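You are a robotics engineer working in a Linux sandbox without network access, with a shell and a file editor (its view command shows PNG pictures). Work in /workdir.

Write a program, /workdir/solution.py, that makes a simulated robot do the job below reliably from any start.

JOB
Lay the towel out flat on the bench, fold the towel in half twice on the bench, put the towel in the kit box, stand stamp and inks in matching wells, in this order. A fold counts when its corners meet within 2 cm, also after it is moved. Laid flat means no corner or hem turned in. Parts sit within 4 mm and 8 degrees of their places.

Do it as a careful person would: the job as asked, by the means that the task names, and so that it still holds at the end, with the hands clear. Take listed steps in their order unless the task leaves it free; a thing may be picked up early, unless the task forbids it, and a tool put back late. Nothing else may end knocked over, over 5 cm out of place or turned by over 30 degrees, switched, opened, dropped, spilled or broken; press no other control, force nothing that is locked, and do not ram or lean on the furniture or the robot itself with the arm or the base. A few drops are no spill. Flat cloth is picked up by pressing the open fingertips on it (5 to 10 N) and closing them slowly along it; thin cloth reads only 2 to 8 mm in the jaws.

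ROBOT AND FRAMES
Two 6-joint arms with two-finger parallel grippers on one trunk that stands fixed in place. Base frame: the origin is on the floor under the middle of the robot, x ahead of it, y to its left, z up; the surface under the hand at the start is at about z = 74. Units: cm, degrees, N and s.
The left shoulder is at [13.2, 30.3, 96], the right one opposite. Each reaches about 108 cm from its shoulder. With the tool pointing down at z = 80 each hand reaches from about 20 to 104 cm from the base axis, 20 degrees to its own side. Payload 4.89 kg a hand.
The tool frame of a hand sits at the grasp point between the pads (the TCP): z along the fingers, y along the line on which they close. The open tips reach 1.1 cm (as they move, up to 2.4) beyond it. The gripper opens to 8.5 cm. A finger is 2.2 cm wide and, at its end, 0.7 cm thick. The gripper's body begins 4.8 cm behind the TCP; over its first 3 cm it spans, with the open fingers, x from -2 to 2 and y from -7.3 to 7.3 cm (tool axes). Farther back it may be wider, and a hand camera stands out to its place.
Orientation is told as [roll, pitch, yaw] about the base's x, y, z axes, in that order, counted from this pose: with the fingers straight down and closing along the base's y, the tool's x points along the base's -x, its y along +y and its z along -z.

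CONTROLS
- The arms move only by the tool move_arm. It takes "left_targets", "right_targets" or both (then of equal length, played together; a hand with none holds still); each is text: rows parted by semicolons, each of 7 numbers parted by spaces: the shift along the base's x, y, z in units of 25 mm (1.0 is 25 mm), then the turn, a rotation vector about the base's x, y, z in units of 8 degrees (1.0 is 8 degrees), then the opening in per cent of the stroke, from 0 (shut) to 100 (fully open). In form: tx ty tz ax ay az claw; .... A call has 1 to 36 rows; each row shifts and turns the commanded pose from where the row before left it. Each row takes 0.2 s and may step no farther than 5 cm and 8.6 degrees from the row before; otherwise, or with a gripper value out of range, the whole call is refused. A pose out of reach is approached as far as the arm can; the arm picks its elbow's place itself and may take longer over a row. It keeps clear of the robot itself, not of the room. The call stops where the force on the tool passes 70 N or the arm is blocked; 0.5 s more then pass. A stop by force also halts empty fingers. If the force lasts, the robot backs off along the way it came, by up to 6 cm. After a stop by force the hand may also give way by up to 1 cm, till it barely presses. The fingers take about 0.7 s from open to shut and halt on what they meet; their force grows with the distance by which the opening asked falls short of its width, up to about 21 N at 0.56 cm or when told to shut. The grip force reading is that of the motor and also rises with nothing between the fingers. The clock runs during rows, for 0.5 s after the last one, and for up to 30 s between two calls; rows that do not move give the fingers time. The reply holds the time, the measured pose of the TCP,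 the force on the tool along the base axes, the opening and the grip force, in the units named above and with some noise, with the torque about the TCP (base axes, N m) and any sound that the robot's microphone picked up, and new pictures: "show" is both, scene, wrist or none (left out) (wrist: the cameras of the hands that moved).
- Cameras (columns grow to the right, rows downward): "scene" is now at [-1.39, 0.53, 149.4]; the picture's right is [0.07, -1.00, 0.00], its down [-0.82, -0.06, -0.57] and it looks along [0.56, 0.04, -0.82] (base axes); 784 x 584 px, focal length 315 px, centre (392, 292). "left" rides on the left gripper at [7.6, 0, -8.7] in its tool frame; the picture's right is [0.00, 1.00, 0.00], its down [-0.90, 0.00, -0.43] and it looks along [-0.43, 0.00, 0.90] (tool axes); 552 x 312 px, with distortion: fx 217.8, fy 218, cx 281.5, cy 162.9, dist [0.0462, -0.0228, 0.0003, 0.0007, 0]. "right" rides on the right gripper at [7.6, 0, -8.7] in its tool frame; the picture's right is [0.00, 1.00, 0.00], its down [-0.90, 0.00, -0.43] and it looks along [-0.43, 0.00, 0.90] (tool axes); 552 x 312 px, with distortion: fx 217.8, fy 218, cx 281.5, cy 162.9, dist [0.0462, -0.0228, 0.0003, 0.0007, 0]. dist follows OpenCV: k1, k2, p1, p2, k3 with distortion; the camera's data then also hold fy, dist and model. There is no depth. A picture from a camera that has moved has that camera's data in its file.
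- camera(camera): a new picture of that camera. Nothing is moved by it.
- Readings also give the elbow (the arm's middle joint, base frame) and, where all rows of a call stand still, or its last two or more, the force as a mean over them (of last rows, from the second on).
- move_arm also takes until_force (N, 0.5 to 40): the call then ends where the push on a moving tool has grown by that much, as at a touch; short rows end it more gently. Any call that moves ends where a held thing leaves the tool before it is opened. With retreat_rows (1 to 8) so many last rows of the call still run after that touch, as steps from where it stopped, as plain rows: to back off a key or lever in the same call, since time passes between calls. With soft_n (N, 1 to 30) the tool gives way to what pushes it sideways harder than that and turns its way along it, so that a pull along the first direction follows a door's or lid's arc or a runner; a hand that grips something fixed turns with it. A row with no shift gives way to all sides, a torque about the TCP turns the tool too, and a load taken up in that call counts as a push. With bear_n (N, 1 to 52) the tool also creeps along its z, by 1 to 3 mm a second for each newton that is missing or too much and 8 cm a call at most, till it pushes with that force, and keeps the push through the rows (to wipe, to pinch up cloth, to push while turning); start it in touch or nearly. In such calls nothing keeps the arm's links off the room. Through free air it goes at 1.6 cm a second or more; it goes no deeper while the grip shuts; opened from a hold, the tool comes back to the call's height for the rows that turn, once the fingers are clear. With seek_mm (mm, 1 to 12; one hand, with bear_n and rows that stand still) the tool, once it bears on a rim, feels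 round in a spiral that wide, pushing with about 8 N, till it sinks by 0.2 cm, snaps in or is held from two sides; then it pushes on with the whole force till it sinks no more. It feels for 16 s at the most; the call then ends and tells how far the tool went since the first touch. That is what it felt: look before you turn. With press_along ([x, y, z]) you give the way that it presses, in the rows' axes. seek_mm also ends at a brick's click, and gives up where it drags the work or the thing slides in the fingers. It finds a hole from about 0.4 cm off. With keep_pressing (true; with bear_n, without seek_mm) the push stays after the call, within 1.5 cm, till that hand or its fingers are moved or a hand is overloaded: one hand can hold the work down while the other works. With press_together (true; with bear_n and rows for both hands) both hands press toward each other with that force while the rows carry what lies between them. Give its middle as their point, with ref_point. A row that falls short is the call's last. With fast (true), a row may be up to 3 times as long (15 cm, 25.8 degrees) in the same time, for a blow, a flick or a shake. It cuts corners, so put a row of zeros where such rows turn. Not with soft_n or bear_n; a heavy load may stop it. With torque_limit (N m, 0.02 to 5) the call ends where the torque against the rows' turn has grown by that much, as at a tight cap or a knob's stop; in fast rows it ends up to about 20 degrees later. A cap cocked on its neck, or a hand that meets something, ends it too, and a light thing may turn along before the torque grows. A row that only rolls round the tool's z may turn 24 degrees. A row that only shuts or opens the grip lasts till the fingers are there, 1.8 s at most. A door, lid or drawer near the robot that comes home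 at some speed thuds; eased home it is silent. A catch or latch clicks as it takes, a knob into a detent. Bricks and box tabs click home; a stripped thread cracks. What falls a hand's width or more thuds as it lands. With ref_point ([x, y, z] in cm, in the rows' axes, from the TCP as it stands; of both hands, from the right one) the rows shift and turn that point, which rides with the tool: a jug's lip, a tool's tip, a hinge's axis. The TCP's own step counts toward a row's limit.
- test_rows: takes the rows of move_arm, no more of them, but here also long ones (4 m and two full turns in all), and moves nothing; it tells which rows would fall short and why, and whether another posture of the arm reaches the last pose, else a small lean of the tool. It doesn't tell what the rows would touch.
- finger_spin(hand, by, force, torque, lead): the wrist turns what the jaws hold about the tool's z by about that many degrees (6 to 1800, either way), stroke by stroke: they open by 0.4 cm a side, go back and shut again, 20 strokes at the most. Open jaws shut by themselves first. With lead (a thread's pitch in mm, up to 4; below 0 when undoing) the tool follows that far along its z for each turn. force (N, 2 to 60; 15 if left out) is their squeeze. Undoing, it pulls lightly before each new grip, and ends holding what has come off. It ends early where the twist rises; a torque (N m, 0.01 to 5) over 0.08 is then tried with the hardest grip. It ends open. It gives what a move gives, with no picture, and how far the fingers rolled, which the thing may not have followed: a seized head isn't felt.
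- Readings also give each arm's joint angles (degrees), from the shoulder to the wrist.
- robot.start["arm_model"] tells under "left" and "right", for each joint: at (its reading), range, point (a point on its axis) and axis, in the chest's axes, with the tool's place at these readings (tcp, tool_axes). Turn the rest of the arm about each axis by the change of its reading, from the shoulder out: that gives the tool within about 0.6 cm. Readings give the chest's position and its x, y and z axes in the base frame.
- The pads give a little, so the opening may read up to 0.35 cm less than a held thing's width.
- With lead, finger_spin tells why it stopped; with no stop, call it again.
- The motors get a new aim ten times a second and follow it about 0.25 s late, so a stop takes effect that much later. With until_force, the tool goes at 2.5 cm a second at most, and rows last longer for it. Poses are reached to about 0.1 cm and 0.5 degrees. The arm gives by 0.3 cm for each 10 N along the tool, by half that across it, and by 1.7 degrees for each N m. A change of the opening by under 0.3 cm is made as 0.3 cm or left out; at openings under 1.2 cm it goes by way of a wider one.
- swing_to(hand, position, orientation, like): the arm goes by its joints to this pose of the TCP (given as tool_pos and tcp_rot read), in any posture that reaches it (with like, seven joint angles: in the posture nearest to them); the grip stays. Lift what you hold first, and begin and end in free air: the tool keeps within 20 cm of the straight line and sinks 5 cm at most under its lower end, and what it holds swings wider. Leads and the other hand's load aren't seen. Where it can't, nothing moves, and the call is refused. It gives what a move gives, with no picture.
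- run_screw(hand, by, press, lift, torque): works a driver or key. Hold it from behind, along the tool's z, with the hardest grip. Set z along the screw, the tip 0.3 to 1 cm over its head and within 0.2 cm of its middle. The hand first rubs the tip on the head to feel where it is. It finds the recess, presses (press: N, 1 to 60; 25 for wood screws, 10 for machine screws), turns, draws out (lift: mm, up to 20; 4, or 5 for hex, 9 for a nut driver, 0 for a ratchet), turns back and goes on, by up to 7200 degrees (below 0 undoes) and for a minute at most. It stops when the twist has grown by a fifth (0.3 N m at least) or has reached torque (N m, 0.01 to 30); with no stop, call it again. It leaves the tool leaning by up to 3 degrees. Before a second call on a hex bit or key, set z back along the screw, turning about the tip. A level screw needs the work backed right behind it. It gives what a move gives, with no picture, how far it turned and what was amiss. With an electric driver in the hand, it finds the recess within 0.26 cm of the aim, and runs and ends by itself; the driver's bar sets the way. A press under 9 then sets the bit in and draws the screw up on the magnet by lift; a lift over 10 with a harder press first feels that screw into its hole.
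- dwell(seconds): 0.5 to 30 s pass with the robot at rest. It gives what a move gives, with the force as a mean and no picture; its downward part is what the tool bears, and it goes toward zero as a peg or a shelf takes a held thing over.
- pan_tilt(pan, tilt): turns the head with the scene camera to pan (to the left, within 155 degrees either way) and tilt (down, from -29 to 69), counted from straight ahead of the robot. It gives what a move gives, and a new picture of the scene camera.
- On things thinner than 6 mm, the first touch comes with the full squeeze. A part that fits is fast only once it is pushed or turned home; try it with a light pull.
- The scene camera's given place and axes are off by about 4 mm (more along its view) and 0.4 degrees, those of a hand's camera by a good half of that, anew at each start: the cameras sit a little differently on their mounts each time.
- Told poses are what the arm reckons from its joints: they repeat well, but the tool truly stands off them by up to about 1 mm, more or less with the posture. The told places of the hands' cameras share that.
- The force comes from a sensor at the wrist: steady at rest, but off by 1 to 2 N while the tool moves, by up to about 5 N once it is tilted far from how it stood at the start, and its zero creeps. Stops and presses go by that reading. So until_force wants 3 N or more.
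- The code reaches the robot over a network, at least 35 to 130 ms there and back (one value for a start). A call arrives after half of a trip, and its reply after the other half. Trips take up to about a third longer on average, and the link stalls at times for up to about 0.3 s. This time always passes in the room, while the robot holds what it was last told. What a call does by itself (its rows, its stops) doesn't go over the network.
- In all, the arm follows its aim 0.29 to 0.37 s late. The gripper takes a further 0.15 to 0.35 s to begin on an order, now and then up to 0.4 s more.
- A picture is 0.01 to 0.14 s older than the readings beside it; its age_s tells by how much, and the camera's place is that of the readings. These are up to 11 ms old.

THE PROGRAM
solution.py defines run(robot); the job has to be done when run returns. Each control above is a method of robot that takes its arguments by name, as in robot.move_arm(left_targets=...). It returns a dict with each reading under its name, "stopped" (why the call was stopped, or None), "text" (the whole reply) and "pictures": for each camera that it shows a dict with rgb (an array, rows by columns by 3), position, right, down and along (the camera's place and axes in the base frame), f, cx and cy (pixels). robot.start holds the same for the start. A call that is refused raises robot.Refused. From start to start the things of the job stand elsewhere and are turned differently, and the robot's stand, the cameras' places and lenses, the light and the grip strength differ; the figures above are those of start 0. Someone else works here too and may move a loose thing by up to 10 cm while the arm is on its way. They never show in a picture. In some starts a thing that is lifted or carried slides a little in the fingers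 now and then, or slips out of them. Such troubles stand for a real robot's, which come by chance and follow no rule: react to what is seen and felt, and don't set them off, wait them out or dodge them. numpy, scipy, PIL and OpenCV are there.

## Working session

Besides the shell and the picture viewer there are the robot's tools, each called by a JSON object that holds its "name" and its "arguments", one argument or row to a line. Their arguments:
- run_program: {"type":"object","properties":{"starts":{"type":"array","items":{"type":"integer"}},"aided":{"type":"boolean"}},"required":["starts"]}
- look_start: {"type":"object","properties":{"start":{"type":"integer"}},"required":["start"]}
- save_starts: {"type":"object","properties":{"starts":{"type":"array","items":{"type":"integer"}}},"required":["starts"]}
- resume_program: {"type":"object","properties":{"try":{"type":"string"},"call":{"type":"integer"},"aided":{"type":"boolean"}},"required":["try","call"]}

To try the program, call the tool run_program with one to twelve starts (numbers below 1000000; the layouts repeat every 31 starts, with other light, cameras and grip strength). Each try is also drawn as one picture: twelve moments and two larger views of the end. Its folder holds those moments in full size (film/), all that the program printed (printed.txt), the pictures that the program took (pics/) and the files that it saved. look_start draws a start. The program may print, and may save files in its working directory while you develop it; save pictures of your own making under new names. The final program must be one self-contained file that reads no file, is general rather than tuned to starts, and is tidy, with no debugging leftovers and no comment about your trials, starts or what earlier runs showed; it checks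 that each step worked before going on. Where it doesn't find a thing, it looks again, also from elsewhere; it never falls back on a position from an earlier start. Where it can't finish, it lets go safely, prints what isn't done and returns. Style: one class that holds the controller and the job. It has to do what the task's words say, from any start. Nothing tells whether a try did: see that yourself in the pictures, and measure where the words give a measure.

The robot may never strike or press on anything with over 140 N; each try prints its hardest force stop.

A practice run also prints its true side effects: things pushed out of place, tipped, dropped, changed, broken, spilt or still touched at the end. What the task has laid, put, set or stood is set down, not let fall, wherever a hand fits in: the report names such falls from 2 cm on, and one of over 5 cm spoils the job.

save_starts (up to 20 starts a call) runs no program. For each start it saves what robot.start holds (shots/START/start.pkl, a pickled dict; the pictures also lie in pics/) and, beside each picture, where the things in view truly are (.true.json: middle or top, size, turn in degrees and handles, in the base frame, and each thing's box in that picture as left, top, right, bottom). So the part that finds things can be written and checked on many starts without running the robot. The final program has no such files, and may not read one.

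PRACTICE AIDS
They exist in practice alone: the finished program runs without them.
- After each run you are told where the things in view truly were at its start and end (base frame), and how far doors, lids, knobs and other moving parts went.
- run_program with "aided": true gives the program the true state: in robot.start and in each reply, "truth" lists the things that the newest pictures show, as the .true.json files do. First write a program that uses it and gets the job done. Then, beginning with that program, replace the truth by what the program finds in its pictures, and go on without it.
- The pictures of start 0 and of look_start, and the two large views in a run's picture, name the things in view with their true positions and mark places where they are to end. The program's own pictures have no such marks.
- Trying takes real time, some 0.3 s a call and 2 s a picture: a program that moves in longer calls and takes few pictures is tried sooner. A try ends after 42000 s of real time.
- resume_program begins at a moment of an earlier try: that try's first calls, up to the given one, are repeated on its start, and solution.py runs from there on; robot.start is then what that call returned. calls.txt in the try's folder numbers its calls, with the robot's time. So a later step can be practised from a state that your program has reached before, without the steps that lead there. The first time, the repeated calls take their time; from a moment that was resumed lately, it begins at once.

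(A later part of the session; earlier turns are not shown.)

```bash
cd /workdir && cat src/50_towel_hold.py
```

```text
    # ------------------------------------------------------------------ handling cloth

    def plan_grips(self, tips, bite=BITES[0], held=None):
        """The best way to pinch a tip with each of these hands, beside those `held`; or None."""
        options = {hand: list(self.grips_on(hand, tip, bite)) for hand, tip in tips.items()}
        options.update({hand: [grip] for hand, grip in (held or {}).items()})
        return self.cheapest(options, bite + 0.8)

    def grips_on(self, hand, tip, bite):
        """The ways to pinch a tip that leave the wrist free to turn it as far as planned.

        One finger stands on the cloth and the other sweeps the tip toward it.
        """
        now, hem = self.pose(hand)[3], tip.hem
        for swing in (0, 15, -15, 30, -30, 42, -42):
            out = self.toward(self.heading(tip.out) + swing)
            across, turns, slant = self.leftward(out), np.zeros(2), 0.0
            if hem:
                slant = np.clip(np.degrees(np.arcsin(SIDE[hand] * out @ hem.left)), 0, 60)
                turns += hem.turn + self.wrap(self.heading(hem.out) - self.heading(out))
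                turns[1] += hem.way * SIDE[hand] * slant
            inset = 2.2 * np.sin(np.radians(swing)) * min(abs(swing) / 45, 1)
            middle = tip.point + inset * across - (bite - 0.8) / 2 * out
            for pose in self.stances(hand, middle, out, 2.0, bite + 0.8):
                twist = abs(self.posture(hand, pose).twist + turns).max()
                if twist < WRIST_RANGE:
                    cost = (abs(swing) / 30 + (np.hypot(*pose[4:6]) / 30) ** 2 + twist / 600
                            + abs(pose[3] - now) / 900)
                    yield SimpleNamespace(pose=pose, out=out, bite=bite, cost=cost, tip=tip, slant=slant,
                                          hung_yaw=pose[3] + turns[0], last_yaw=pose[3] + turns[1])

    def was_laid(self, tip):
        return any(self.gap(tip.point, place) < 6.5 for place in self.laid)

    def stances(self, hand, middle, out, roll, opening, ways=(1,)):
        """The poses that set both fingertips on the bench round a point, one further `out`.

        They lean across the jaws, away from the arm's base (way 1) or toward it (way -1).
        """
        feet = middle + np.outer((-1, 0, 1), (opening / 2 + 0.4) * out)
        if self.footing(feet) < 1.7:
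            return
        outward = self.leftward(out)
        outward *= np.sign(outward @ (middle - self.arms[hand].base[:2]))
        for yaw, way in product(self.heading(out) + np.array([-90, 90]), ways):
            lean, across = 0 if way > 0 else 7, way * outward
            while lean < MAX_LEAN:
                heel = min(lean / 12, 1.0) * across
                pose = self.at(middle + heel, BENCH_Z, yaw, lean * across - roll * out)
                easy = self.comfortable(hand, self.shifted(pose, z=BENCH_Z + 2))
                if easy and self.headroom(pose, opening) > 0.5:
                    yield self.unwound(hand, pose)
                lean += 7 if easy or way < 0 or not lean else 2

    def close_up(self, grips):
        """For each hand, a closer look at the tip that it is about to pinch."""
        poses = {hand: self.viewpoint(hand, grip.tip.point - grip.tip.out, 22, [grip.pose[3]])
                 for hand, grip in grips.items()}
        self.travel(poses, over=BENCH_Z + 8, opening=STROKE)
        return {hand: self.same_tip(self.silhouette([self.picture(hand)], grip.tip.point, 13, 0.07),
                                    grip.tip) for hand, grip in grips.items()}

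    def same_tip(self, shape, tip, within=4.0):
        """A tip seen before, moved to where a closer view shows it."""
        tips = [other for other in (self.tips_of(shape) if shape else [])
                if self.gap(other.point, tip.point) < within and other.out @ tip.out > 0.2]
        if not tips:
            raise RuntimeError("the towel is not where it was")
        same = min(tips, key=lambda other: other.blunt + self.gap(other.point, tip.point) / 3)
        return self.changed(tip, point=same.point, out=tip.out if same.out @ tip.out > 0.85 else same.out)

    def pinch(self, grips, thickness=0.0):
        """Press the open fingertips on the cloth and shut them, the inner one staying in place."""
        self.touch_down({hand: grip.pose for hand, grip in grips.items()},
                        {hand: grip.bite + 0.8 for hand, grip in grips.items()})
        force, rows = (10, 10) if thickness else (8, 7)
        self.stroke({hand: grip.out for hand, grip in grips.items()}, 0.0, force, (4, rows, 3),
                    thickness)
        self.lift(grips, 1.5, step=1.0)

    def touch_down(self, poses, openings):
        """Bring the hands over these poses and lower each until its fingertips rest there."""
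        self.opening.update(openings)
        self.travel({hand: self.shifted(pose, z=BENCH_Z + 2.8) for hand, pose in poses.items()},
                    over=BENCH_Z + 9)
        self.settle(poses)

    def settle(self, poses):
        for hand, pose in poses.items():
            self.move({hand: [self.shifted(pose, z=BENCH_Z - 1.2)]}, step=0.4, ease=1, until_force=3.5)

    def stroke(self, ways, opening, force, timing, thickness=0.0):
        """Bear on the cloth and move the jaws, one finger staying put and one going its way.

        `timing` counts the rows before, during and after the jaws' motion.
        """
        before, during, after = timing
        rows = {}
        for hand, way in ways.items():
            widths = np.linspace(self.opening[hand], opening, during + 1)
            widths = np.pad(widths, (before, after), "edge")
            shifts = widths / 2 - 0.005 * (-1) ** np.arange(len(widths))
            sinking = self.shortening(np.maximum(widths, widths[0]))
            changes = np.column_stack([np.outer(shifts, way), -sinking, 0 * widths,
                                       -np.outer(self.roll_over(thickness, widths), way)])
            rows[hand] = self.rows_along(hand, self.pose(hand) + changes - changes[0])
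            rows[hand][:, 6] = 100 * widths[1:] / STROKE
            self.opening[hand] = opening
        if self.send(rows, bear_n=force)["stopped"] and during > 3:
            self.opening.update({hand: self.width(hand) for hand in ways})
            self.stroke(ways, opening, force, (before, during - 2, after), thickness)

    @staticmethod
    def roll_over(step, opening):
        """The roll that sets the outer fingertip lower than the inner one by this step."""
        return np.minimum(np.degrees(step / (opening + 0.7)), 16 * abs(step))

    @staticmethod
    def shortening(opening):
        """How far the fingertips draw back as the jaws open."""
        return 1.3 * (np.maximum(opening, 0) / STROKE) ** 2.5

    def lift(self, hands, by, **options):
        return self.move({hand: [self.raised(self.pose(hand), by)] for hand in hands}, **options)

    def holding(self):
        return [hand for hand in HANDS if self.opening[hand] == 0 and self.width(hand) > 0.06]

    def carry(self, paths, **options):
        """A move with cloth in the hands, which must still be there afterwards."""
        self.go(paths, **options)
        if set(paths) - set(self.holding()):
            raise RuntimeError("the towel slipped from a hand")

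    def laying_pose(self, hand, point, z, yaw, out):
        """A pose for setting an edge down with the fingers sloping along the cloth."""
        other, now = OTHER[hand], self.posture(hand, self.pose(hand)).twist
        beside = self.shifted(self.risen(other, z), point - self.pose(hand)[:2], z)
        for slope in (35, 28, 20, 10, 0):
            pose = self.leaned(hand, self.at(point, z, yaw, -slope * out))
            twist = now + self.wrap(self.posture(hand, pose).twist - now)
            excess = twist - np.clip(twist, -WRIST_RANGE, WRIST_RANGE)
            pose[3] -= excess
            if (abs(excess) < 12 and not self.posture(hand, pose).cramped
                    and not self.overhang(hand, self.shifted(pose, 2.5 * out))
                    and self.room_between({hand: pose, other: beside}) > ARM_GAP
                    and min(self.headroom(self.shifted(pose, by), 1.6) for by in (0, 2 * out)) > 0.7):
                break
        return pose

    def release(self, outs, draw=3.5):
        """Open the hands and draw them out from under the cloth."""
        self.set_jaws(outs, 1.6)
        poses = {hand: self.pose(hand) for hand in outs}
        self.move({hand: [self.shifted(pose, (draw - 1) * outs[hand], pose[2] + 0.5),
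                          self.shifted(pose, draw * outs[hand], pose[2] + 3),
                          self.at(pose[:2] + draw * outs[hand], BENCH_Z + 8, pose[3])]
                   for hand, pose in poses.items()}, step=2.5)
        self.shake_off(outs)

    def release_corners(self, hem, ahead):
        """Let go of two laid corners; one whose tip is doubled under is left standing."""
        outs = {hand: self.toward(self.pose(hand)[3] + 90) for hand in HANDS}
        outs = {hand: hem.way * np.sign(out @ ahead) * out for hand, out in outs.items()}
        self.laid = [self.pose(hand)[:2] + 1.3 * outs[hand] for hand in HANDS]
        tucked = [hand for hand in HANDS if self.width(hand) > DOUBLED and hem.way == hem.side]
        if tucked:
            self.move({hand: [self.at(self.pose(hand)[:2] + 0.7 * outs[hand], BENCH_Z + 0.5,
                                      self.pose(hand)[3])] for hand in tucked})
        self.release({hand: out * (hand not in tucked) for hand, out in outs.items()})

    def shake_off(self, hands):
        """Open wide before rising, so that no cloth stays draped on a finger."""
        self.set_jaws(hands, STROKE)
        self.lift(hands, 5)

    def put_down(self):
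        """Lower whatever cloth is held onto the bench and take the hands away."""
        poses = {hand: self.pose(hand) for hand in self.holding()}
        if any(pose[2] > BENCH_Z + (20 if self.elbow_room(pose[:2]) > 22 else 5) for pose in poses.values()):
            self.heap(max(poses, key=self.width))
        elif poses:
            self.move({hand: [self.shifted(pose, z=BENCH_Z + 3)] for hand, pose in poses.items()}, step=3.0)
        self.set_jaws(HANDS, 3.0)
        self.move({hand: [self.risen(hand, BENCH_Z + 8)] for hand in HANDS})
        self.shake_off(HANDS)

    def heap(self, hand):
        """Carry the towel in one hand to the nearest free part of the bench, and lower it there."""
        pose, points = self.risen(hand, BENCH_Z + 52), self.bench.grid.points[..., :2]
        cost = np.linalg.norm(points - pose[:2], axis=2)
        cost += 9 * np.maximum(16 - np.minimum(self.bench.clear, self.bench.inside), 0)
        for arm in (self.arms["left"], self.arms[hand]):
            cost += 9 * np.maximum(abs(np.linalg.norm(points - arm.base[:2], axis=2) - 65) - 25, 0)
        self.towel_near = points.reshape(-1, 2)[cost.argmin()]
        path = [pose, *(self.at(self.towel_near, z, pose[3]) for z in (pose[2], BENCH_Z + 4))]
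        self.set_jaws([OTHER[hand]], STROKE)
        self.make_way(hand, path)
        self.move({hand: path}, step=3.0, ease=6)

    # ------------------------------------------------------------------ laying the towel flat

    def lay_flat(self):
        """Work on the towel until its outline is the whole rectangle, and give that outline.

        What is folded on top is scooped outward; what is tucked under comes on top when the
        towel is turned over.
        """
        areas, tolerance = [], 0.95
        for _ in range(30):
            try:
                shape = self.find_towel()
                if self.lies_open(shape):
                    shape, flat = self.smooth_out(shape, tolerance)
                    if flat:
                        return self.square_up(shape)
                    tolerance = min(tolerance + 0.05, 1.3)
                areas.append(shape.area)
                stuck = len(areas) > 4 and max(areas[-4:]) < 1.03 * max(areas[:-4])
                pairs = [] if stuck and shape.area < 0.9 * TOWEL_AREA else self.likely_pairs(shape)
                if (pairs and pairs[0].doubt < 3 and not self.best_pair(pairs[:1])
                        and any(self.tug(shape, tip) for tip in pairs[0].ends)):
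                    continue
                grips = self.best_pair(pairs)
                if grips:
                    self.spread(grips)
                else:
                    areas = []
                    self.draw_out(shape)
            except RuntimeError:
                self.put_down()
        raise RuntimeError("the towel would not lie flat")

    def lies_open(self, shape):
        sides, corners = self.misfit(shape, TOWEL_SHORT, TOWEL_LONG)
        return sides < 3.6 and corners < 4.2

    def draw_out(self, shape):
        """Take the likeliest corner in the left hand and trail the towel out from it."""
        def cost(grip):
            return (grip.tip.angle / 30 + 0.3 * grip.cost + 2 * self.misses_at(grip.tip)
                    - self.gap(grip.tip.point, shape.centre) / 8)

        grips = [grip for tip in self.tips_of(shape) if self.clearance(tip.point) > 1.5
                 for grip in self.grips_on("left", tip, BITES[0])]
        if grips:
            self.take({"left": min(grips, key=cost)}, (3.4, 4.2, 5.4))
            self.trail()
        else:
            self.fetch(shape)

    def fetch(self, shape):
        """Take the towel by its middle and set it down where its corners can be got at."""
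        grips = [SimpleNamespace(hand=hand, pose=pose, out=out, bite=6.0)
                 for hand in HANDS for out in self.toward(np.arange(0, 180, 30)).T
                 for pose in self.stances(hand, shape.centre, out, 0.0, 6.8)]
        grip = min(grips, key=lambda grip: np.hypot(*grip.pose[4:6]) + abs(grip.pose[3]) / 30, default=None)
        if grip is None:
            raise RuntimeError("the towel is out of reach")
        self.make_way(grip.hand, [grip.pose, self.raised(grip.pose, 45)])
        self.pinch({grip.hand: grip})
        self.lift([grip.hand], 45, step=3.0)
        self.put_down()

    def misses_at(self, tip):
        return sum(self.gap(tip.point, point) < 3 for point in self.misses)

    def take(self, grips, bites=BITES):
        """Look closely and pinch, again where a hand gets no firm hold.  Gives the grips made."""
        held = {}
        for bite in bites:
            self.misses += [grip.tip.point for hand, grip in grips.items() if hand not in held]
            tips = self.close_up({hand: grip for hand, grip in grips.items() if hand not in held})
            grips = self.plan_grips(tips, bite, held) or self.plan_grips(
                {hand: self.changed(tip, point=tip.point - tip.out) for hand, tip in tips.items()}, bite, held)
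            if grips is None:
                self.misses += 3 * [tip.point for tip in tips.values()]
                break
            self.pinch({hand: grips[hand] for hand in tips})
            held = {hand: grip for hand, grip in grips.items() if self.width(hand) > FIRM}
            if len(held) == len(grips):
                self.misses = []
                return grips
            self.release({hand: grip.out for hand, grip in grips.items() if hand not in held})
        raise RuntimeError("a corner could not be pinched")

    def trail(self):
        """Let the towel hang from the left hand, then lay it in a line toward the right one."""
        def merit(line):
            spans = {hand: np.linalg.norm(line - arm.base[:2], axis=1)
                     for hand, arm in self.arms.items()}
            room = np.minimum(self.clearance(line), self.on_bench(line) + 1) - TRAIL_WIDTHS
            return 0.25 * self.gap(line[0], line[-1]) + min(
                2, room.min(), 90 - spans["left"][0], 95 - spans["left"][-1], 95 - spans["right"][-1])

        heads = [self.on_site(ahead, left) for ahead in (-9, -4, 1, 6) for left in (-29, -25, -21)]
        ways = [length * self.toward(self.site.angle + turn)
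                for turn in (90, 80, 100, 70, 110, 60, 50) for length in (57, 52, 46)]
        tail, *_, head = max((np.linspace(head + way, head, len(TRAIL_WIDTHS))
                              for way in ways for head in heads), key=merit)
        start = self.pose("left")
        yaw = start[3] + np.clip(self.wrap(self.heading(head - tail) + 90 - start[3], 180), -60, 60)
        yaw = np.clip(yaw, -130, 110)
        high = BENCH_Z + TOWEL_DIAGONAL + 8
        rise = [self.shifted(start, z=high), self.at(tail, high, yaw), self.at(tail, high - 8, yaw)]
        self.make_way("left", rise + [self.at(head, BENCH_Z + 1.5, yaw)])
        self.carry({"left": rise}, step=4.0, ease=6)
        self.carry({"left": [self.at(head, BENCH_Z + 1.5, yaw)]}, step=3.0, ease=5)
        self.release({"left": self.unit(head - tail)})
        self.towel_near, self.laid = self.site.centre, [head]

    def plan_pair(self, tips, way):
        """Grips on the two ends of what may be a hem, to lay it near or far; or None."""
        left = self.unit(tips["left"].point - tips["right"].point)
        ahead = -self.leftward(left)
        side = FAR if (tips["left"].out + tips["right"].out) @ ahead > 0 else NEAR
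        hem = SimpleNamespace(left=left, out=side * ahead, side=side, way=way,
                              turn=self.wrap(self.heading(self.site.left) - self.heading(left)))
        return self.plan_grips({hand: self.changed(tip, hem=hem) for hand, tip in tips.items()})

    def doubt(self, shape, first, second):
        """How unlikely two tips are to be the ends of a long hem or, less useful, of a diagonal."""
        span, share = self.gap(first.point, second.point), shape.area / TOWEL_AREA
        beside = (shape.outline - first.point) @ self.leftward(self.unit(second.point - first.point))
        as_hem = (max(TOWEL_LONG - 4 - span, 3 * (span - TOWEL_LONG - 0.5), 0) / 4
                  + max(min(beside.max(), -beside.min()) - 3, 0) / (16 if share > 0.5 else 6)
                  + 1.6 * (0.7 - self.runs_with_weave(shape, first.point, second.point))
                  + 2 * (share < 0.33))
        as_diagonal = 1.7 + 2 * (share > 0.5) + max(TOWEL_DIAGONAL - 7 - span, 0) / 4
        return min(as_hem, as_diagonal) + sum(0.8 * tip.blunt + 0.2 * self.misses_at(tip)
                                              for tip in (first, second))

    def likely_pairs(self, shape):
        """Pairs of tips to spread the towel by, the most promising first; rather not those just laid."""
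        pairs, wide_open = [], shape.area > 0.65 * TOWEL_AREA
        for ends in combinations([tip for tip in self.tips_of(shape) if tip.angle < 147], 2):
            first, second = (tip.point for tip in ends)
            if (self.gap(first, second) > TOWEL_SHORT + 3
                    or wide_open and abs((first - second) @ self.site.left) > TOWEL_SHORT - 2):
                nearness = (shape.centre - (first + second) / 2) @ self.site.ahead
                doubt = self.doubt(shape, *ends) + wide_open * nearness / 20
                pairs.append(SimpleNamespace(ends=ends, doubt=doubt + 1.5 * all(map(self.was_laid, ends))))
        return sorted(pairs, key=lambda pair: pair.doubt)

    def best_pair(self, pairs):
        """Grips on the most promising pair of tips that the hands can take; or None."""
        best, least = None, 4.5
        for pair in pairs:
            for left, right in permutations(pair.ends):
                if pair.doubt > least or self.unit(left.point - right.point) @ self.site.left < -0.2:
                    continue
                grips = self.plan_pair({"left": left, "right": right}, NEAR)
                if grips:
                    cost = pair.doubt + 0.1 * sum(grip.cost for grip in grips.values())
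                    if cost < least:
                        best, least = grips, cost
        return best

    def tug(self, shape, tip):
        """Draw a tip toward the site if no hand has room or reach for it.  True if that was done."""
        reach = min(self.gap(tip.point, arm.base) for arm in self.arms.values())
        if (self.elbow_room(tip.point + tip.out) > 3 and reach < 95) or self.misses_at(tip) > 1:
            return False
        self.misses.append(tip.point)
        way = self.unit(self.site.centre - tip.point)
        for depth, share, hand in product((13, 9), (0.0, 0.5, 1.0), HANDS):
            track = tip.point + depth * self.unit((1 - share) * way - share * tip.out) + np.outer((0, 6), way)
            if (cv2.pointPolygonTest(np.float32(shape.outline), tuple(track[0]), True) > 3
                    and self.elbow_room(track).min() > 3 and self.shove({hand: track})):
                return True
        return False

    def tauten(self, most, shares):
        """Draw the hands apart until the cloth pulls.  Gives the span at which it is just taut."""
        across = (self.pose("left") - self.pose("right"))[:2]
        extra = most * self.unit(across) - across
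        self.move({hand: [self.shifted(self.pose(hand), SIDE[hand] * share * extra)]
                   for hand, share in shares.items()},
                  step=0.4 * max(shares.values()) ** 1.5, ease=1, until_force=3)
        return self.gap(*map(self.pose, HANDS)) - 1.2

    def spread(self, grips):
        """Hang the towel from two corners, pull it taut, and lay it on the site."""
        grips = self.take(grips)
        hem, starts = grips["left"].tip.hem, {hand: self.pose(hand) for hand in HANDS}
        span = self.gap(*starts.values()) - 1.5
        aside, paths = min(span - TOWEL_LONG + 5, 0) / 2, {}
        for hand, grip in grips.items():
            hung = self.at(self.on_site(0, aside + SIDE[hand] * span / 2), BENCH_Z, grip.hung_yaw)
            paths[hand] = self.arc(starts[hand], hung, ((0.2, 20), (1, TOWEL_SHORT + 4)))
        self.carry(paths, step=3.5, ease=6)
        span = self.tauten(TOWEL_DIAGONAL, {"left": 1.0, "right": 0.0})
        if self.holding() == ["left"] or (span < TOWEL_SHORT and len(self.holding()) == 2):
            self.set_jaws(["right"], STROKE)
            self.trail()
            return
        berth = self.berth(grips, span)
        self.fling(grips, span, berth)
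        for hand, grip in grips.items():
            places = berth.middle + SIDE[hand] * np.outer(np.arange(span / 2, 12, -0.5), berth.left)
            out = -self.toward(self.heading(berth.ahead) - SIDE[hand] * grip.slant)
            place = next((place for place in places if self.elbow_room(place + 3 * out) > 2.6), places[-1])
            last = self.laying_pose(hand, place, BENCH_Z + 1.0, grip.last_yaw + berth.turn, out)
            paths[hand] = self.arc(self.pose(hand), last, ((0.89, 3.0), (1, 1.0)))
        self.carry(paths, step=2.5, ease=3)
        self.release_corners(hem, berth.ahead)
        self.towel_near = self.site.centre
        if span < TOWEL_LONG and hem.side == FAR:
            self.iron([SimpleNamespace(point=place, size=1.0, out=self.unit(SIDE[hand] * berth.left - berth.ahead))
                       for hand, place in zip(HANDS, self.laid)])

    def berth(self, grips, span):
        """Where to lay the line between the hands: a hem on the site, a diagonal where it has room."""
        def placed(drop, turn=0, ahead=0, left=0):
            angle = self.site.angle + turn
            return SimpleNamespace(middle=self.on_site(ahead, left) + (PAD_SHORT - drop) * self.toward(angle),
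                                   ahead=self.toward(angle), left=self.toward(angle + 90), turn=turn, drop=drop)

        def trouble(berth):
            margins = []
            for hand, grip in grips.items():
                tips = berth.middle + [SIDE[hand] * (span / 2 + 2.5) * berth.left,
                                       SIDE[hand] * 9 * berth.left + berth.drop * berth.ahead]
                twist = self.posture(hand, self.at(tips[0], BENCH_Z, 0.0)).twist + grip.last_yaw + berth.turn
                margins += [*self.elbow_room(tips) - 4, (WRIST_RANGE - abs(twist)) / 2,
                            *0.6 * (102 - np.linalg.norm(tips - self.arms[hand].base[:2], axis=1))]
            return np.exp(-0.6 * np.array(margins)).sum() + abs(berth.turn) / 60

        if span < TOWEL_LONG:
            return placed(TOWEL_SHORT - 2.2)
        return min((placed(TOWEL_AREA / TOWEL_DIAGONAL, *change)
                    for change in product(range(-28, 15, 7), range(-6, 10, 3), range(-6, 10, 3))), key=trouble)

    def fling(self, grips, span, berth):
        """Swing the hanging towel out and back down, so that its free hem lands trailing."""
        reach = min(berth.drop + 6.5, self.bench.depth - 8 - berth.middle @ self.bench.back)
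        paths = {}
        for hand, grip in grips.items():
            place = berth.middle + reach * berth.ahead + SIDE[hand] * (span - 0.6) / 2 * berth.left
            farthest = self.allowed(hand, self.at(place, BENCH_Z + berth.drop + 4.3, grip.hung_yaw + berth.turn))
            paths[hand] = [self.raised(self.shifted(farthest, ahead * berth.ahead), up) for ahead, up in FLING]
        self.carry({hand: path[:1] for hand, path in paths.items()}, step=3.0, ease=5)
        self.play({hand: self.pose(hand) + path[1:] - path[0] for hand, path in paths.items()},
                  [1] * (len(FLING) - 1), fast=True)
```

```bash
cd /workdir && cat dev/harness.py dev/gaps.py dev/q.py dev/q.sh dev/v.py dev/build.sh dev/save.py dev/z.py dev/y.py
```

```text
import builtins, pickle, time, sys, traceback
np.set_printoptions(precision=1, suppress=True, linewidth=200)
def log(*a):
    with open('log.txt','a') as f: builtins.print(*a,file=f)
def r1(v): return np.round(np.asarray(v,float),1).tolist()
class Dev(KitJob):
    def __init__(self, robot):
        super().__init__(robot); self.n=0; self.truth={}; self.t0=time.time(); self.note(robot.start,'start')
    def note(self,r,control):
        for t in r.get('truth') or []: self.truth[t['name']+('_top' if 'top' in t else '')]=t
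        with open('states.pkl','ab') as f: pickle.dump((self.n,control,{k:v for k,v in self.state.items() if k not in('pictures','truth')},dict(self.truth),dict(self.mount_error)),f)
    limit=1000
    def call(self, control, **kw):
        if self.state['time']-self.robot.start['time']>self.limit: raise TimeoutError('late')
        names=[f.name for f in traceback.extract_stack()[:-1] if f.name not in('call','send','move','go','run','<module>','<dictcomp>','<listcomp>','picture','wrapper') and hasattr(self,f.name)]
        try: r=super().call(control,**kw)
        except self.robot.Refused as e:
            log('REFUSED',control,'/'.join(names),str(e)[:200]); raise
        self.n+=1; self.note(r,control); s=self.state
        hands=[h for h in HANDS if h+'_targets' in kw]
        log(f"{self.n} t{s['time']:.0f} r{time.time()-self.t0:.0f}",'/'.join(names[-3:]),kw.get('camera',''),*[f"{h[0]}{r1(self.pose(h))} F{r1(s[h+'_force'])} w{s[h+'_grip_width']}".replace(', ',',') for h in hands],(r.get('stopped') or '')[:90] if hands else '')
        if 'seek_mm' in kw: log('   ',[l for l in r['text'].split('\n') if 'touch' in l or 'felt' in l or 'drag' in l])
        if getattr(self,'watch',None) and hands: t=self.truth[self.watch]; log('      ',t['centre'],t['yaw'],t['tilt'],self.truth['kit box']['centre'],self.truth['kit box']['yaw'],np.round(self.pose('right'),2).tolist(),s['right_torque'])
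        return r
    def tw(self,tag=''):
        t=self.truth.get('towel')
        if t: log('   TOWEL',tag,str(t['own_corners']).replace(', ',','),t['lies_open'],t['top_z'])
    def keep(self,name,obj):
        pickle.dump(obj,open(name+'.pkl','wb'))
def guarded(f):
    def run(robot):
        j=Dev(robot)
        try: f(j)
        except Exception: log(traceback.format_exc()); print('EXC',traceback.format_exc().split(chr(10))[-2][-90:])
    return run
def traced(name):
    f=getattr(KitJob,name)
    def wrapper(self,*a,**k):
        self.keep('ctx%03d'%self.n,{x:v for x,v in vars(self).items() if x in('bench','box','box_home','parts','site','towel_near','mount_error','done','laid','wood_seen')}) if name in('find_towel',) else None
        n0=self.n
        try: r=f(self,*a,**k)
        except RuntimeError as e: log('>>',name,'FAILED at',self.n,str(e)[:90]); raise
        if name in('find_towel','scan'):
            b=self.box_round(r); t=self.truth.get('towel',{})
            if b and t and r.area>1400:
                K=np.array(t['own_corners']); W=self.unit(np.roll(b.corners,-1,0)-b.corners); o=[]
                for i,c in enumerate(b.corners):
                    k=K[np.linalg.norm(K[:,:2]-c,axis=1).argmin()]; o.append(r1([(k[:2]-c)@W[i],-(k[:2]-c)@W[i-1],k[2]-74.1,b.missing[i]]))
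                log('>> CORN',name,self.n,str(o).replace(' ',''))
            log('>> SEEN',self.n,'area',round(r.area/16.27),'true',t.get('lies_open'),*([b.sides,b.missing,round(b.stray,1)] if b else []),'Z',*([np.array(t['own_corners'])[:,2]-74.1,np.linalg.norm(np.diff(np.array(t['own_corners']+t['own_corners'][:1])[:,:2],axis=0),axis=1)] if t else []))
            self.draw(r,f'v{self.n:03d}')
        elif name=='pinch':
            K=np.array(self.truth['towel']['own_corners']) if 'towel' in self.truth else np.zeros((1,3)); out=[]
            for h,g in a[0].items():
                d=K-self.pose(h)[:3]; i=np.linalg.norm(d,axis=1).argmin()
                out+=[h[0],'w',self.width(h),'c%d'%i,np.array([d[i,:2]@g.out,d[i,:2]@self.leftward(g.out),d[i,2]]),'lean',round(np.hypot(*g.pose[4:6])),'sl',round(getattr(g,'slant',0)),'sw',round(self.wrap(self.heading(g.out)-self.heading(getattr(g,'tip',g).out)))]
            log('>> pinch',self.n,*out)
        elif name in('release','put_down'): self.tw()
        if name=='iron_at': log('>> SCOOP',n0,self.n,*[f"{h[0]} {r1(f.flaw.point)} {round(self.heading(f.out))} {f.flaw.size:.1f}".replace(', ',',') for h,f in a[0].items()],'passes',None)
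        if name=='spread': log('>> spread',self.n,'side',a[0]['left'].tip.hem.side,'way',a[0]['left'].tip.hem.way)
        if name=='tauten': log('>> span',round(r,1))
        if name in('trail','put_down','slide'): log('>>',name,'done',self.n)
        return r
    setattr(Dev,name,wrapper)
for name in('find_towel','pinch','release','spread','draw_out','trail','put_down','slide','iron_at','scan','tauten'): traced(name)
def _sil(self,pictures,*a):
    self.last=pictures; return KitJob.silhouette(self,pictures,*a)
def _draw(self,shape,name):
    g=self.grid_around(shape.centre,36,0.2,74.25); W=0; I=0
    for p in self.last:
        rgb,v=self.sample(p,g.points); ray=g.points-p.position; w=(v*(ray[...,2]**2/(ray**2).sum(2))**16)[...,None]; W=W+w; I=I+w*rgb
    im=np.clip(I/(W+1e-30),0,255).astype(np.uint8)[::-1,::-1,::-1].copy()
    px=lambda p:tuple(int(round(v)) for v in (len(im)-1-(np.asarray(p)[:2]-g.origin)/g.cell)[::-1])
    for p,c in zip(shape.outline[::4],shape.cut[::4]): cv2.circle(im,px(p),0,(0,0,255) if c else (0,255,0))
    for t in self.tips_of(shape):
        if t.angle<140: cv2.putText(im,str(round(t.angle)),px(t.point+3*t.out+[-1,2]),0,.35,(0,0,160))
    for i,c in enumerate(self.truth.get('towel',{}).get('own_corners',[])): cv2.circle(im,px(c),3,(255,0,255))
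    cv2.putText(im,name,(3,12),0,.45,(0,0,0)); cv2.imwrite(name+'.png',im)
Dev.silhouette=_sil; Dev.draw=_draw
def resumed(f):
    """for resume_program: finds the earlier try by its start state and restores the job's memory"""
    def run(robot):
        import zlib,base64
        saved=pickle.loads(zlib.decompress(base64.b64decode(SAVED)))
        key=min(saved,key=lambda k:abs(saved[k][0]['time']-robot.start['time'])*0.05+np.linalg.norm(np.subtract(saved[k][0]['left_tool_pos'],robot.start['left_tool_pos']))+np.linalg.norm(np.subtract(saved[k][0]['right_tool_pos'],robot.start['right_tool_pos'])))
        st,ctx=saved[key]
        robot.start.setdefault('arm_model',st['arm_model'])
        for k,v in st.items(): robot.start.setdefault(k,v)
        j=Dev(robot); vars(j).update(ctx); j.key=key; j.box_home=ctx.get('box_home',j.box.centre); log('>> resumed',key)
        j.bench.grid=j.grid(ROOM,0.5,BENCH_Z); j.bench.inside=np.minimum(np.float32(j.bench.inside),j.bench.grid.points[...,0]-20); j.bench.clear=np.float32(j.bench.clear)
        for h in HANDS:
            if j.width(h)<1: j.opening[h]=0.0
        try: f(j)
        except Exception: log(traceback.format_exc()); print('EXC',traceback.format_exc().split(chr(10))[-2][-90:])
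    return run
def gaps(j,tag):
    if 'towel' not in j.truth: return
    K=np.array(j.truth['towel']['own_corners']); d=lambda a,b:round(float(np.linalg.norm(K[a]-K[b])),1)
    A=np.array([[*j.site.ahead,0],[*j.site.left,0],[0,0,1]]); low=K[:,2].argmin()
    log('>> GAP',tag,j.n,'03/12',d(0,3),d(1,2),*(['01/23',d(0,1),d(2,3),'02/13',d(0,2),d(1,3),str(r1((K-[*K[low,:2],74.1])@A.T)).replace(' ','')] if d(0,1)<25 else [r1(A@(K[0]-K[3])),r1(A@(K[1]-K[2]))]),'top',round(j.truth['towel']['top_z']-74,1))

Dev.phase=''; ROUGH_TOLERANCE=STRIP_TOLERANCE=PAD_TOLERANCE=9; Dev.inner=None
F_=lambda v:' '.join('%4.1f'%x for x in v)
def C_(j): return np.array(j.truth['towel']['own_corners'])
def K_(j,tag):
    if 'towel' not in j.truth: return
    k=C_(j); p=j.plan; c=p.crease
    if j.phase=='f1':
        w=j.toward(p.berth.heading); A=np.array([[*w,0],[*j.leftward(w),0],[0,0,1]]); D=(k[::-1]-k)[j.inner]; s=str(r1(D@A.T)).replace(' ',''); D=D[None]
    else:
        k=k[j.order]; D=k[:,None]-k[None]; m=(j.pose('left')+j.pose('right'))/2
        if tag=='hang': u=j.unit((j.pose('left')-m)[:2]); q=np.c_[m[2]-k[:,2],abs((k[:,:2]-m[:2])@u)+8.6]
        else:
            o,w=(c.middle,j.toward(c.heading)) if tag in('pin','start') else (p.berth.end,j.toward(p.berth.heading)); q=abs((k[:,:2]-o)@np.c_[w,j.leftward(w)])+[0,8.6]
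        d=q-q.mean(0); d=q-q[1:3].mean(0); s='len %s out %s at %s'%(F_(d[:,0]),F_(d[:,1]),F_(q[1:3].mean(0)))+(' z '+F_(k[:,2]-74.1) if tag!='hang' else '')
    log('>> K',j.phase+'.'+tag,j.n,s,'| %.1f/%.1f'%(np.linalg.norm(D[...,:2],axis=2).max(),np.linalg.norm(D,axis=2).max()),'| top',round(j.truth['towel']['top_z']-74,1),'w',*[j.width(h) for h in HANDS])
    if tag=='see' and np.linalg.norm(D[...,:2],axis=2).max()>3.2: j.bad=True
def around(name,pre=None,post=None):
    f=getattr(Dev,name)
    def wrapper(self,*a,**k):
        if pre: pre(self,*a)
        r=f(self,*a,**k)
        if post: post(self,r,*a)
        return r
    setattr(Dev,name,wrapper)
I_=lambda v:str(np.round(v).astype(int).tolist()).replace(' ','')
def _pick(j,p,grasp):
    c=p.crease; j.phase={1:'f1',2:'f2',4:'bx'}[c.layers]; j.plan=p; j.leg=0; H=p.holds
    log('>> PLAN '+{OVER_BRINK:'brink',OVER_WALL:'wall',WITH_SWING:'swing'}.get(p.berth.profile,'down')+' %s>%s c%.1f sense %d/%d span %.1f drop %.1f'%(r1([*c.middle,c.heading]),I_([*p.berth.end,p.berth.heading]),p.cost,p.sense,c.sense,c.span,c.drop),*[I_([H[0][h].turn,H[0][h].lean,H[-1][h].lean,H[-1][h].tilt]) for h in HANDS])
    if 'towel' in j.truth:
        j.picture('scene'); under=(C_(j)[:,:2]-c.middle)@j.toward(c.heading)*p.sense>0
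        if c.layers==1: j.inner=under
        if c.layers==2: j.order=[int(np.argmax((j.inner==i)&(under==b))) for i,b in((0,1),(1,1),(1,0),(0,0))]; K_(j,'start')
around('pick_up',_pick,lambda j,*a:j.phase!='f1' and K_(j,'pin'))
def _post(j,*a):
    if j.phase in('f2','bx') and j.leg==0: K_(j,'hang')
    j.leg=1
around('carry',None,_post)
def _seen(j,s,*a):
    j.bad=False; K_(j,'see'); b=j.box_round(s); j.keep('shape%03d'%j.n,dict(tag=j.phase,outline=s.outline,cut=s.cut,truth=j.truth.get('towel'),end=j.plan.berth.end,heading=j.plan.berth.heading))
    if b: log('>> V',j.phase,j.n,'sides',F_(b.sides),'miss',F_(b.missing),'stray %.1f'%b.stray,'area %.0f'%s.area,'cut',s.cut.sum(),*(['depth %.1f'%j.depth_in_bay(s.outline).min()] if j.phase=='bx' else []))
    if j.bad: raise RuntimeError('truly bad')
around('checked',_seen)
def folds(j,shape):
    j.call('pan_tilt',pan=j.heading(j.site.centre+j.box.centre),tilt=48.)
    j.box_towel(j.fold_across(j.fold_lengthwise(shape))); log('>> BOXED',j.n,round(j.state['time']))
SETUP={'105_start25:23':([70.2,10.3],256.8,[2,1,0,3])}
_log=log
def log(*a):
    _log(*a)
    if str(a[0])[:4] in('>> K','>> V'): print(' '.join(map(str,a))[5:])
@resumed
def run(j):
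    j.limit=5000; j.picture('scene'); m,hd,j.order=SETUP[j.key]; c=j.crease_at(np.array(m),hd,48.4,17.6,2); c.drop-=MORE
    j.plan=p=j.plan_lift(c); j.phase='f2'; j.leg=1; P={h:g.pose for h,g in p.holds[0].items()}; way=j.toward(hd); hem=j.leftward(way); a,b=sorted(HANDS,key=lambda h:P[h][:2]@hem)
    def K(): K_(j,'pin')
    def close(f=10,rows=9): j.stroke(dict.fromkeys(HANDS,0*way),0.,f,(4,rows,3)); K()
    def to(za,zb): j.go({a:[j.shifted(P[a],z=74+za)],b:[j.shifted(P[b],z=74+zb)]},step=1.2)
    def stand(off,op):
        for h,o in zip((a,b),off): P[h]=j.shifted(P[h],o*way)
        j.go({h:[j.shifted(j.pose(h),z=75),j.shifted(P[h],z=75)] for h in HANDS},opening=op); j.settle(P); K()
    def gather(to,z,f=10):
        j.stroke(dict.fromkeys(HANDS,0*way),to,f,(4,8,3)); K(); pic(); print([round(j.pose(h)[2],2) for h in HANDS])
        any(j.move({h:[j.shifted(P[h],z=74+z)] for h in HANDS},step=.5) for _ in range(3)); j.set_jaws(HANDS,0.); K(); pic()
    def mv(h,z,**k): any(j.move({h:[j.shifted(P[h],z=74+z)]},step=1.,**k) for _ in range(3))
    def st(h,off,op): P[h]=j.shifted(P[h],off*way); mv(h,1.5,opening=op); j.settle({h:P[h]})
    def cl(h,to=0.,f=10): j.stroke({h:0*way},to,f,(4,9,3)); K()
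    def ga(h,to,f=10): cl(h,to,f); pic()
    def hs(h,z): mv(h,z); j.set_jaws([h],0.); K(); pic()
    def gb(to,f=10): j.stroke(dict.fromkeys(HANDS,0*way),to,f,(4,8,3)); K(); pic()
    def up(z): any(j.move({h:[j.shifted(P[h],z=74+z)] for h in HANDS},step=.5) for _ in range(3))
    def again(op,z=.8): up(z); j.set_jaws(HANDS,op); pic(); j.settle(P)
    def pic(): j.picture(b)
    def regrip(h,z,op,look=False):
        j.set_jaws([h],op); look and pic(); j.go({h:[j.shifted(P[h],z=74+z)]},step=1.2); look and pic(); j.set_jaws([h],0.); K()
    def hang(z=23.5):
        j.go({h:[j.shifted(P[h],.09*hem*(1 if h==b else -1),74+z-MORE)] for h in HANDS},step=2,ease=6); j.call('dwell',seconds=1.); K_(j,'hang')
    def fly(): j.leg=0; j.fly(p); K_(j,'see')
    exec(OPS,dict(globals(),**locals()))
MORE=0
#!/bin/bash
cd /workdir; echo "OPS='''$1'''; $2" > dev/v.py; dev/build.sh dev/harness.py dev/gaps.py dev/saved.py dev/q.py dev/v.py; date +%T
VARS=[('ga(a,4.2,0); up(a,4); ga(b,8.2,3.5); up(b,3.2); ga(b,7,2); shut(b,4); regrip(a)',''),
('ga(a,4.2,0); up(a,4); ga(b,8.2,3.5,22); up(b,3.2); ga(b,7,2,22); shut(b,12); regrip(a)',''),
('ga(a,4.2,0); up(a,3); ga(b,8.2,2,22,11); shut(b,22); regrip(a)','CREASE_BITES[2]=4.1')]
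#!/bin/bash
# usage: build.sh [wrapper files]
cd /workdir; cat src/*.py > dev/core.py; cat dev/core.py "$@" > solution.py; python3 -m py_compile solution.py
python3 -c "import runpy; runpy.run_path(\"/workdir/solution.py\")"
# usage: save.py run:call ...  -> dev/saved.py
import sys,pickle,glob,zlib,base64,numpy as np
sys.path.insert(0,'dev'); from t5 import recs
out={}
for a in sys.argv[1:]:
    run,n=a.split(':'); n=int(n)
    st=[r for r in recs('runs/'+run) if r[0]==n][0][2]
    fs=sorted(glob.glob(f'runs/{run}/ctx*.pkl')); f=([f for f in fs if int(f[-7:-4])<=n] or fs[:1])[-1]
    c=pickle.load(open(f,'rb')); b=c['bench']; b.grid=None; b.inside=np.float16(np.round(b.inside*8)/8); b.clear=np.float16(np.round(b.clear*8)/8)
    out[a]=(st,c)
open('dev/saved.py','w').write('SAVED=%r\n'%base64.b64encode(zlib.compress(pickle.dumps(out),9)))
@guarded
def run(j):
    j.var=int(abs(j.robot.start['pictures']['scene']['position'][0])*100+.5)%len(VARS); log('>> VAR',j.var); exec(VARS[j.var][1],globals())
    j.survey(); log('>> @site',j.site.centre,j.site.angle)
    try:
        j.phase=''; shape=j.lay_flat(); log('>> FLAT',j.n,'%d'%j.state['time']); folds(j,shape)
    except RuntimeError as e: log('>> ERR',j.n,str(e)[:100])
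    except Late: log('>> ERR late')
class Late(Exception): pass
def _limited(self,*a):
    if not self.phase and self.state['time']>FLAT_BY: raise Late()
FLAT_BY=230
around('find_towel',_limited)
around('stroke',None,lambda j,r,w,*a:j.phase in('f2',) and [j.picture(h) for h in w])
def _skew(j,s,*a):
    b=j.box_round(s); k=C_(j)
    if b: log('>> SKEW',j.n,'seen %+.1f %+.1f'%(j.gap(*b.corners[[0,2]])-58.49,j.gap(*b.corners[[1,3]])-58.49),'true %+.1f %+.1f'%(j.gap(k[0],k[2])-58.49,j.gap(k[1],k[3])-58.49),'top %.1f'%(j.truth['towel']['top_z']-74),'miss',F_(b.missing))
around('scan',None,_skew)
def _ruck(j,poses,way):
    a,b=({h:poses[h]} for h in sorted(HANDS,key=lambda h:poses[h][:2]@j.leftward(way)))
    def ga(p,op,to,f=10,rows=9):
        j.go({h:[j.shifted(q,z=76.5)] for h,q in p.items()},opening=op); j.settle(p); j.stroke(dict.fromkeys(p,0*way),to,f,(4,rows,3))
    def shut(p,f): j.stroke(dict.fromkeys(p,0*way),0.,f,(2,5,3))
    def regrip(p,op=3.2,z=.4): j.set_jaws(p,op); j.to_height(p,z); j.set_jaws(p,0.); j.picture(*p)
    up=j.to_height
    exec(VARS[j.var][0],dict(globals(),**locals()))
Dev.pinch_ruck=_ruck
Dev.limit=520
AGAIN=400
@guarded
def run(j):
    j.survey(); log('>> @site',j.site.centre,j.site.angle)
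    try:
        while j.state['time']<AGAIN:
            j.phase=''; shape=j.lay_flat(); log('>> FLAT',j.n,'%d'%j.state['time'])
            try: folds(j,shape)
            except RuntimeError as e:
                log('>> ERR',j.n,str(e)[:100]); j.phase=''; j.put_down()
    except Late: log('>> ERR late')
class Late(Exception): pass
def _limited(self,*a):
    if not self.phase and self.state['time']>520: raise Late()
around('find_towel',_limited)
around('stroke',None,lambda j,r,w,*a:j.phase in('f2','bx') and [j.picture(h) for h in w])
Dev.limit=800
```

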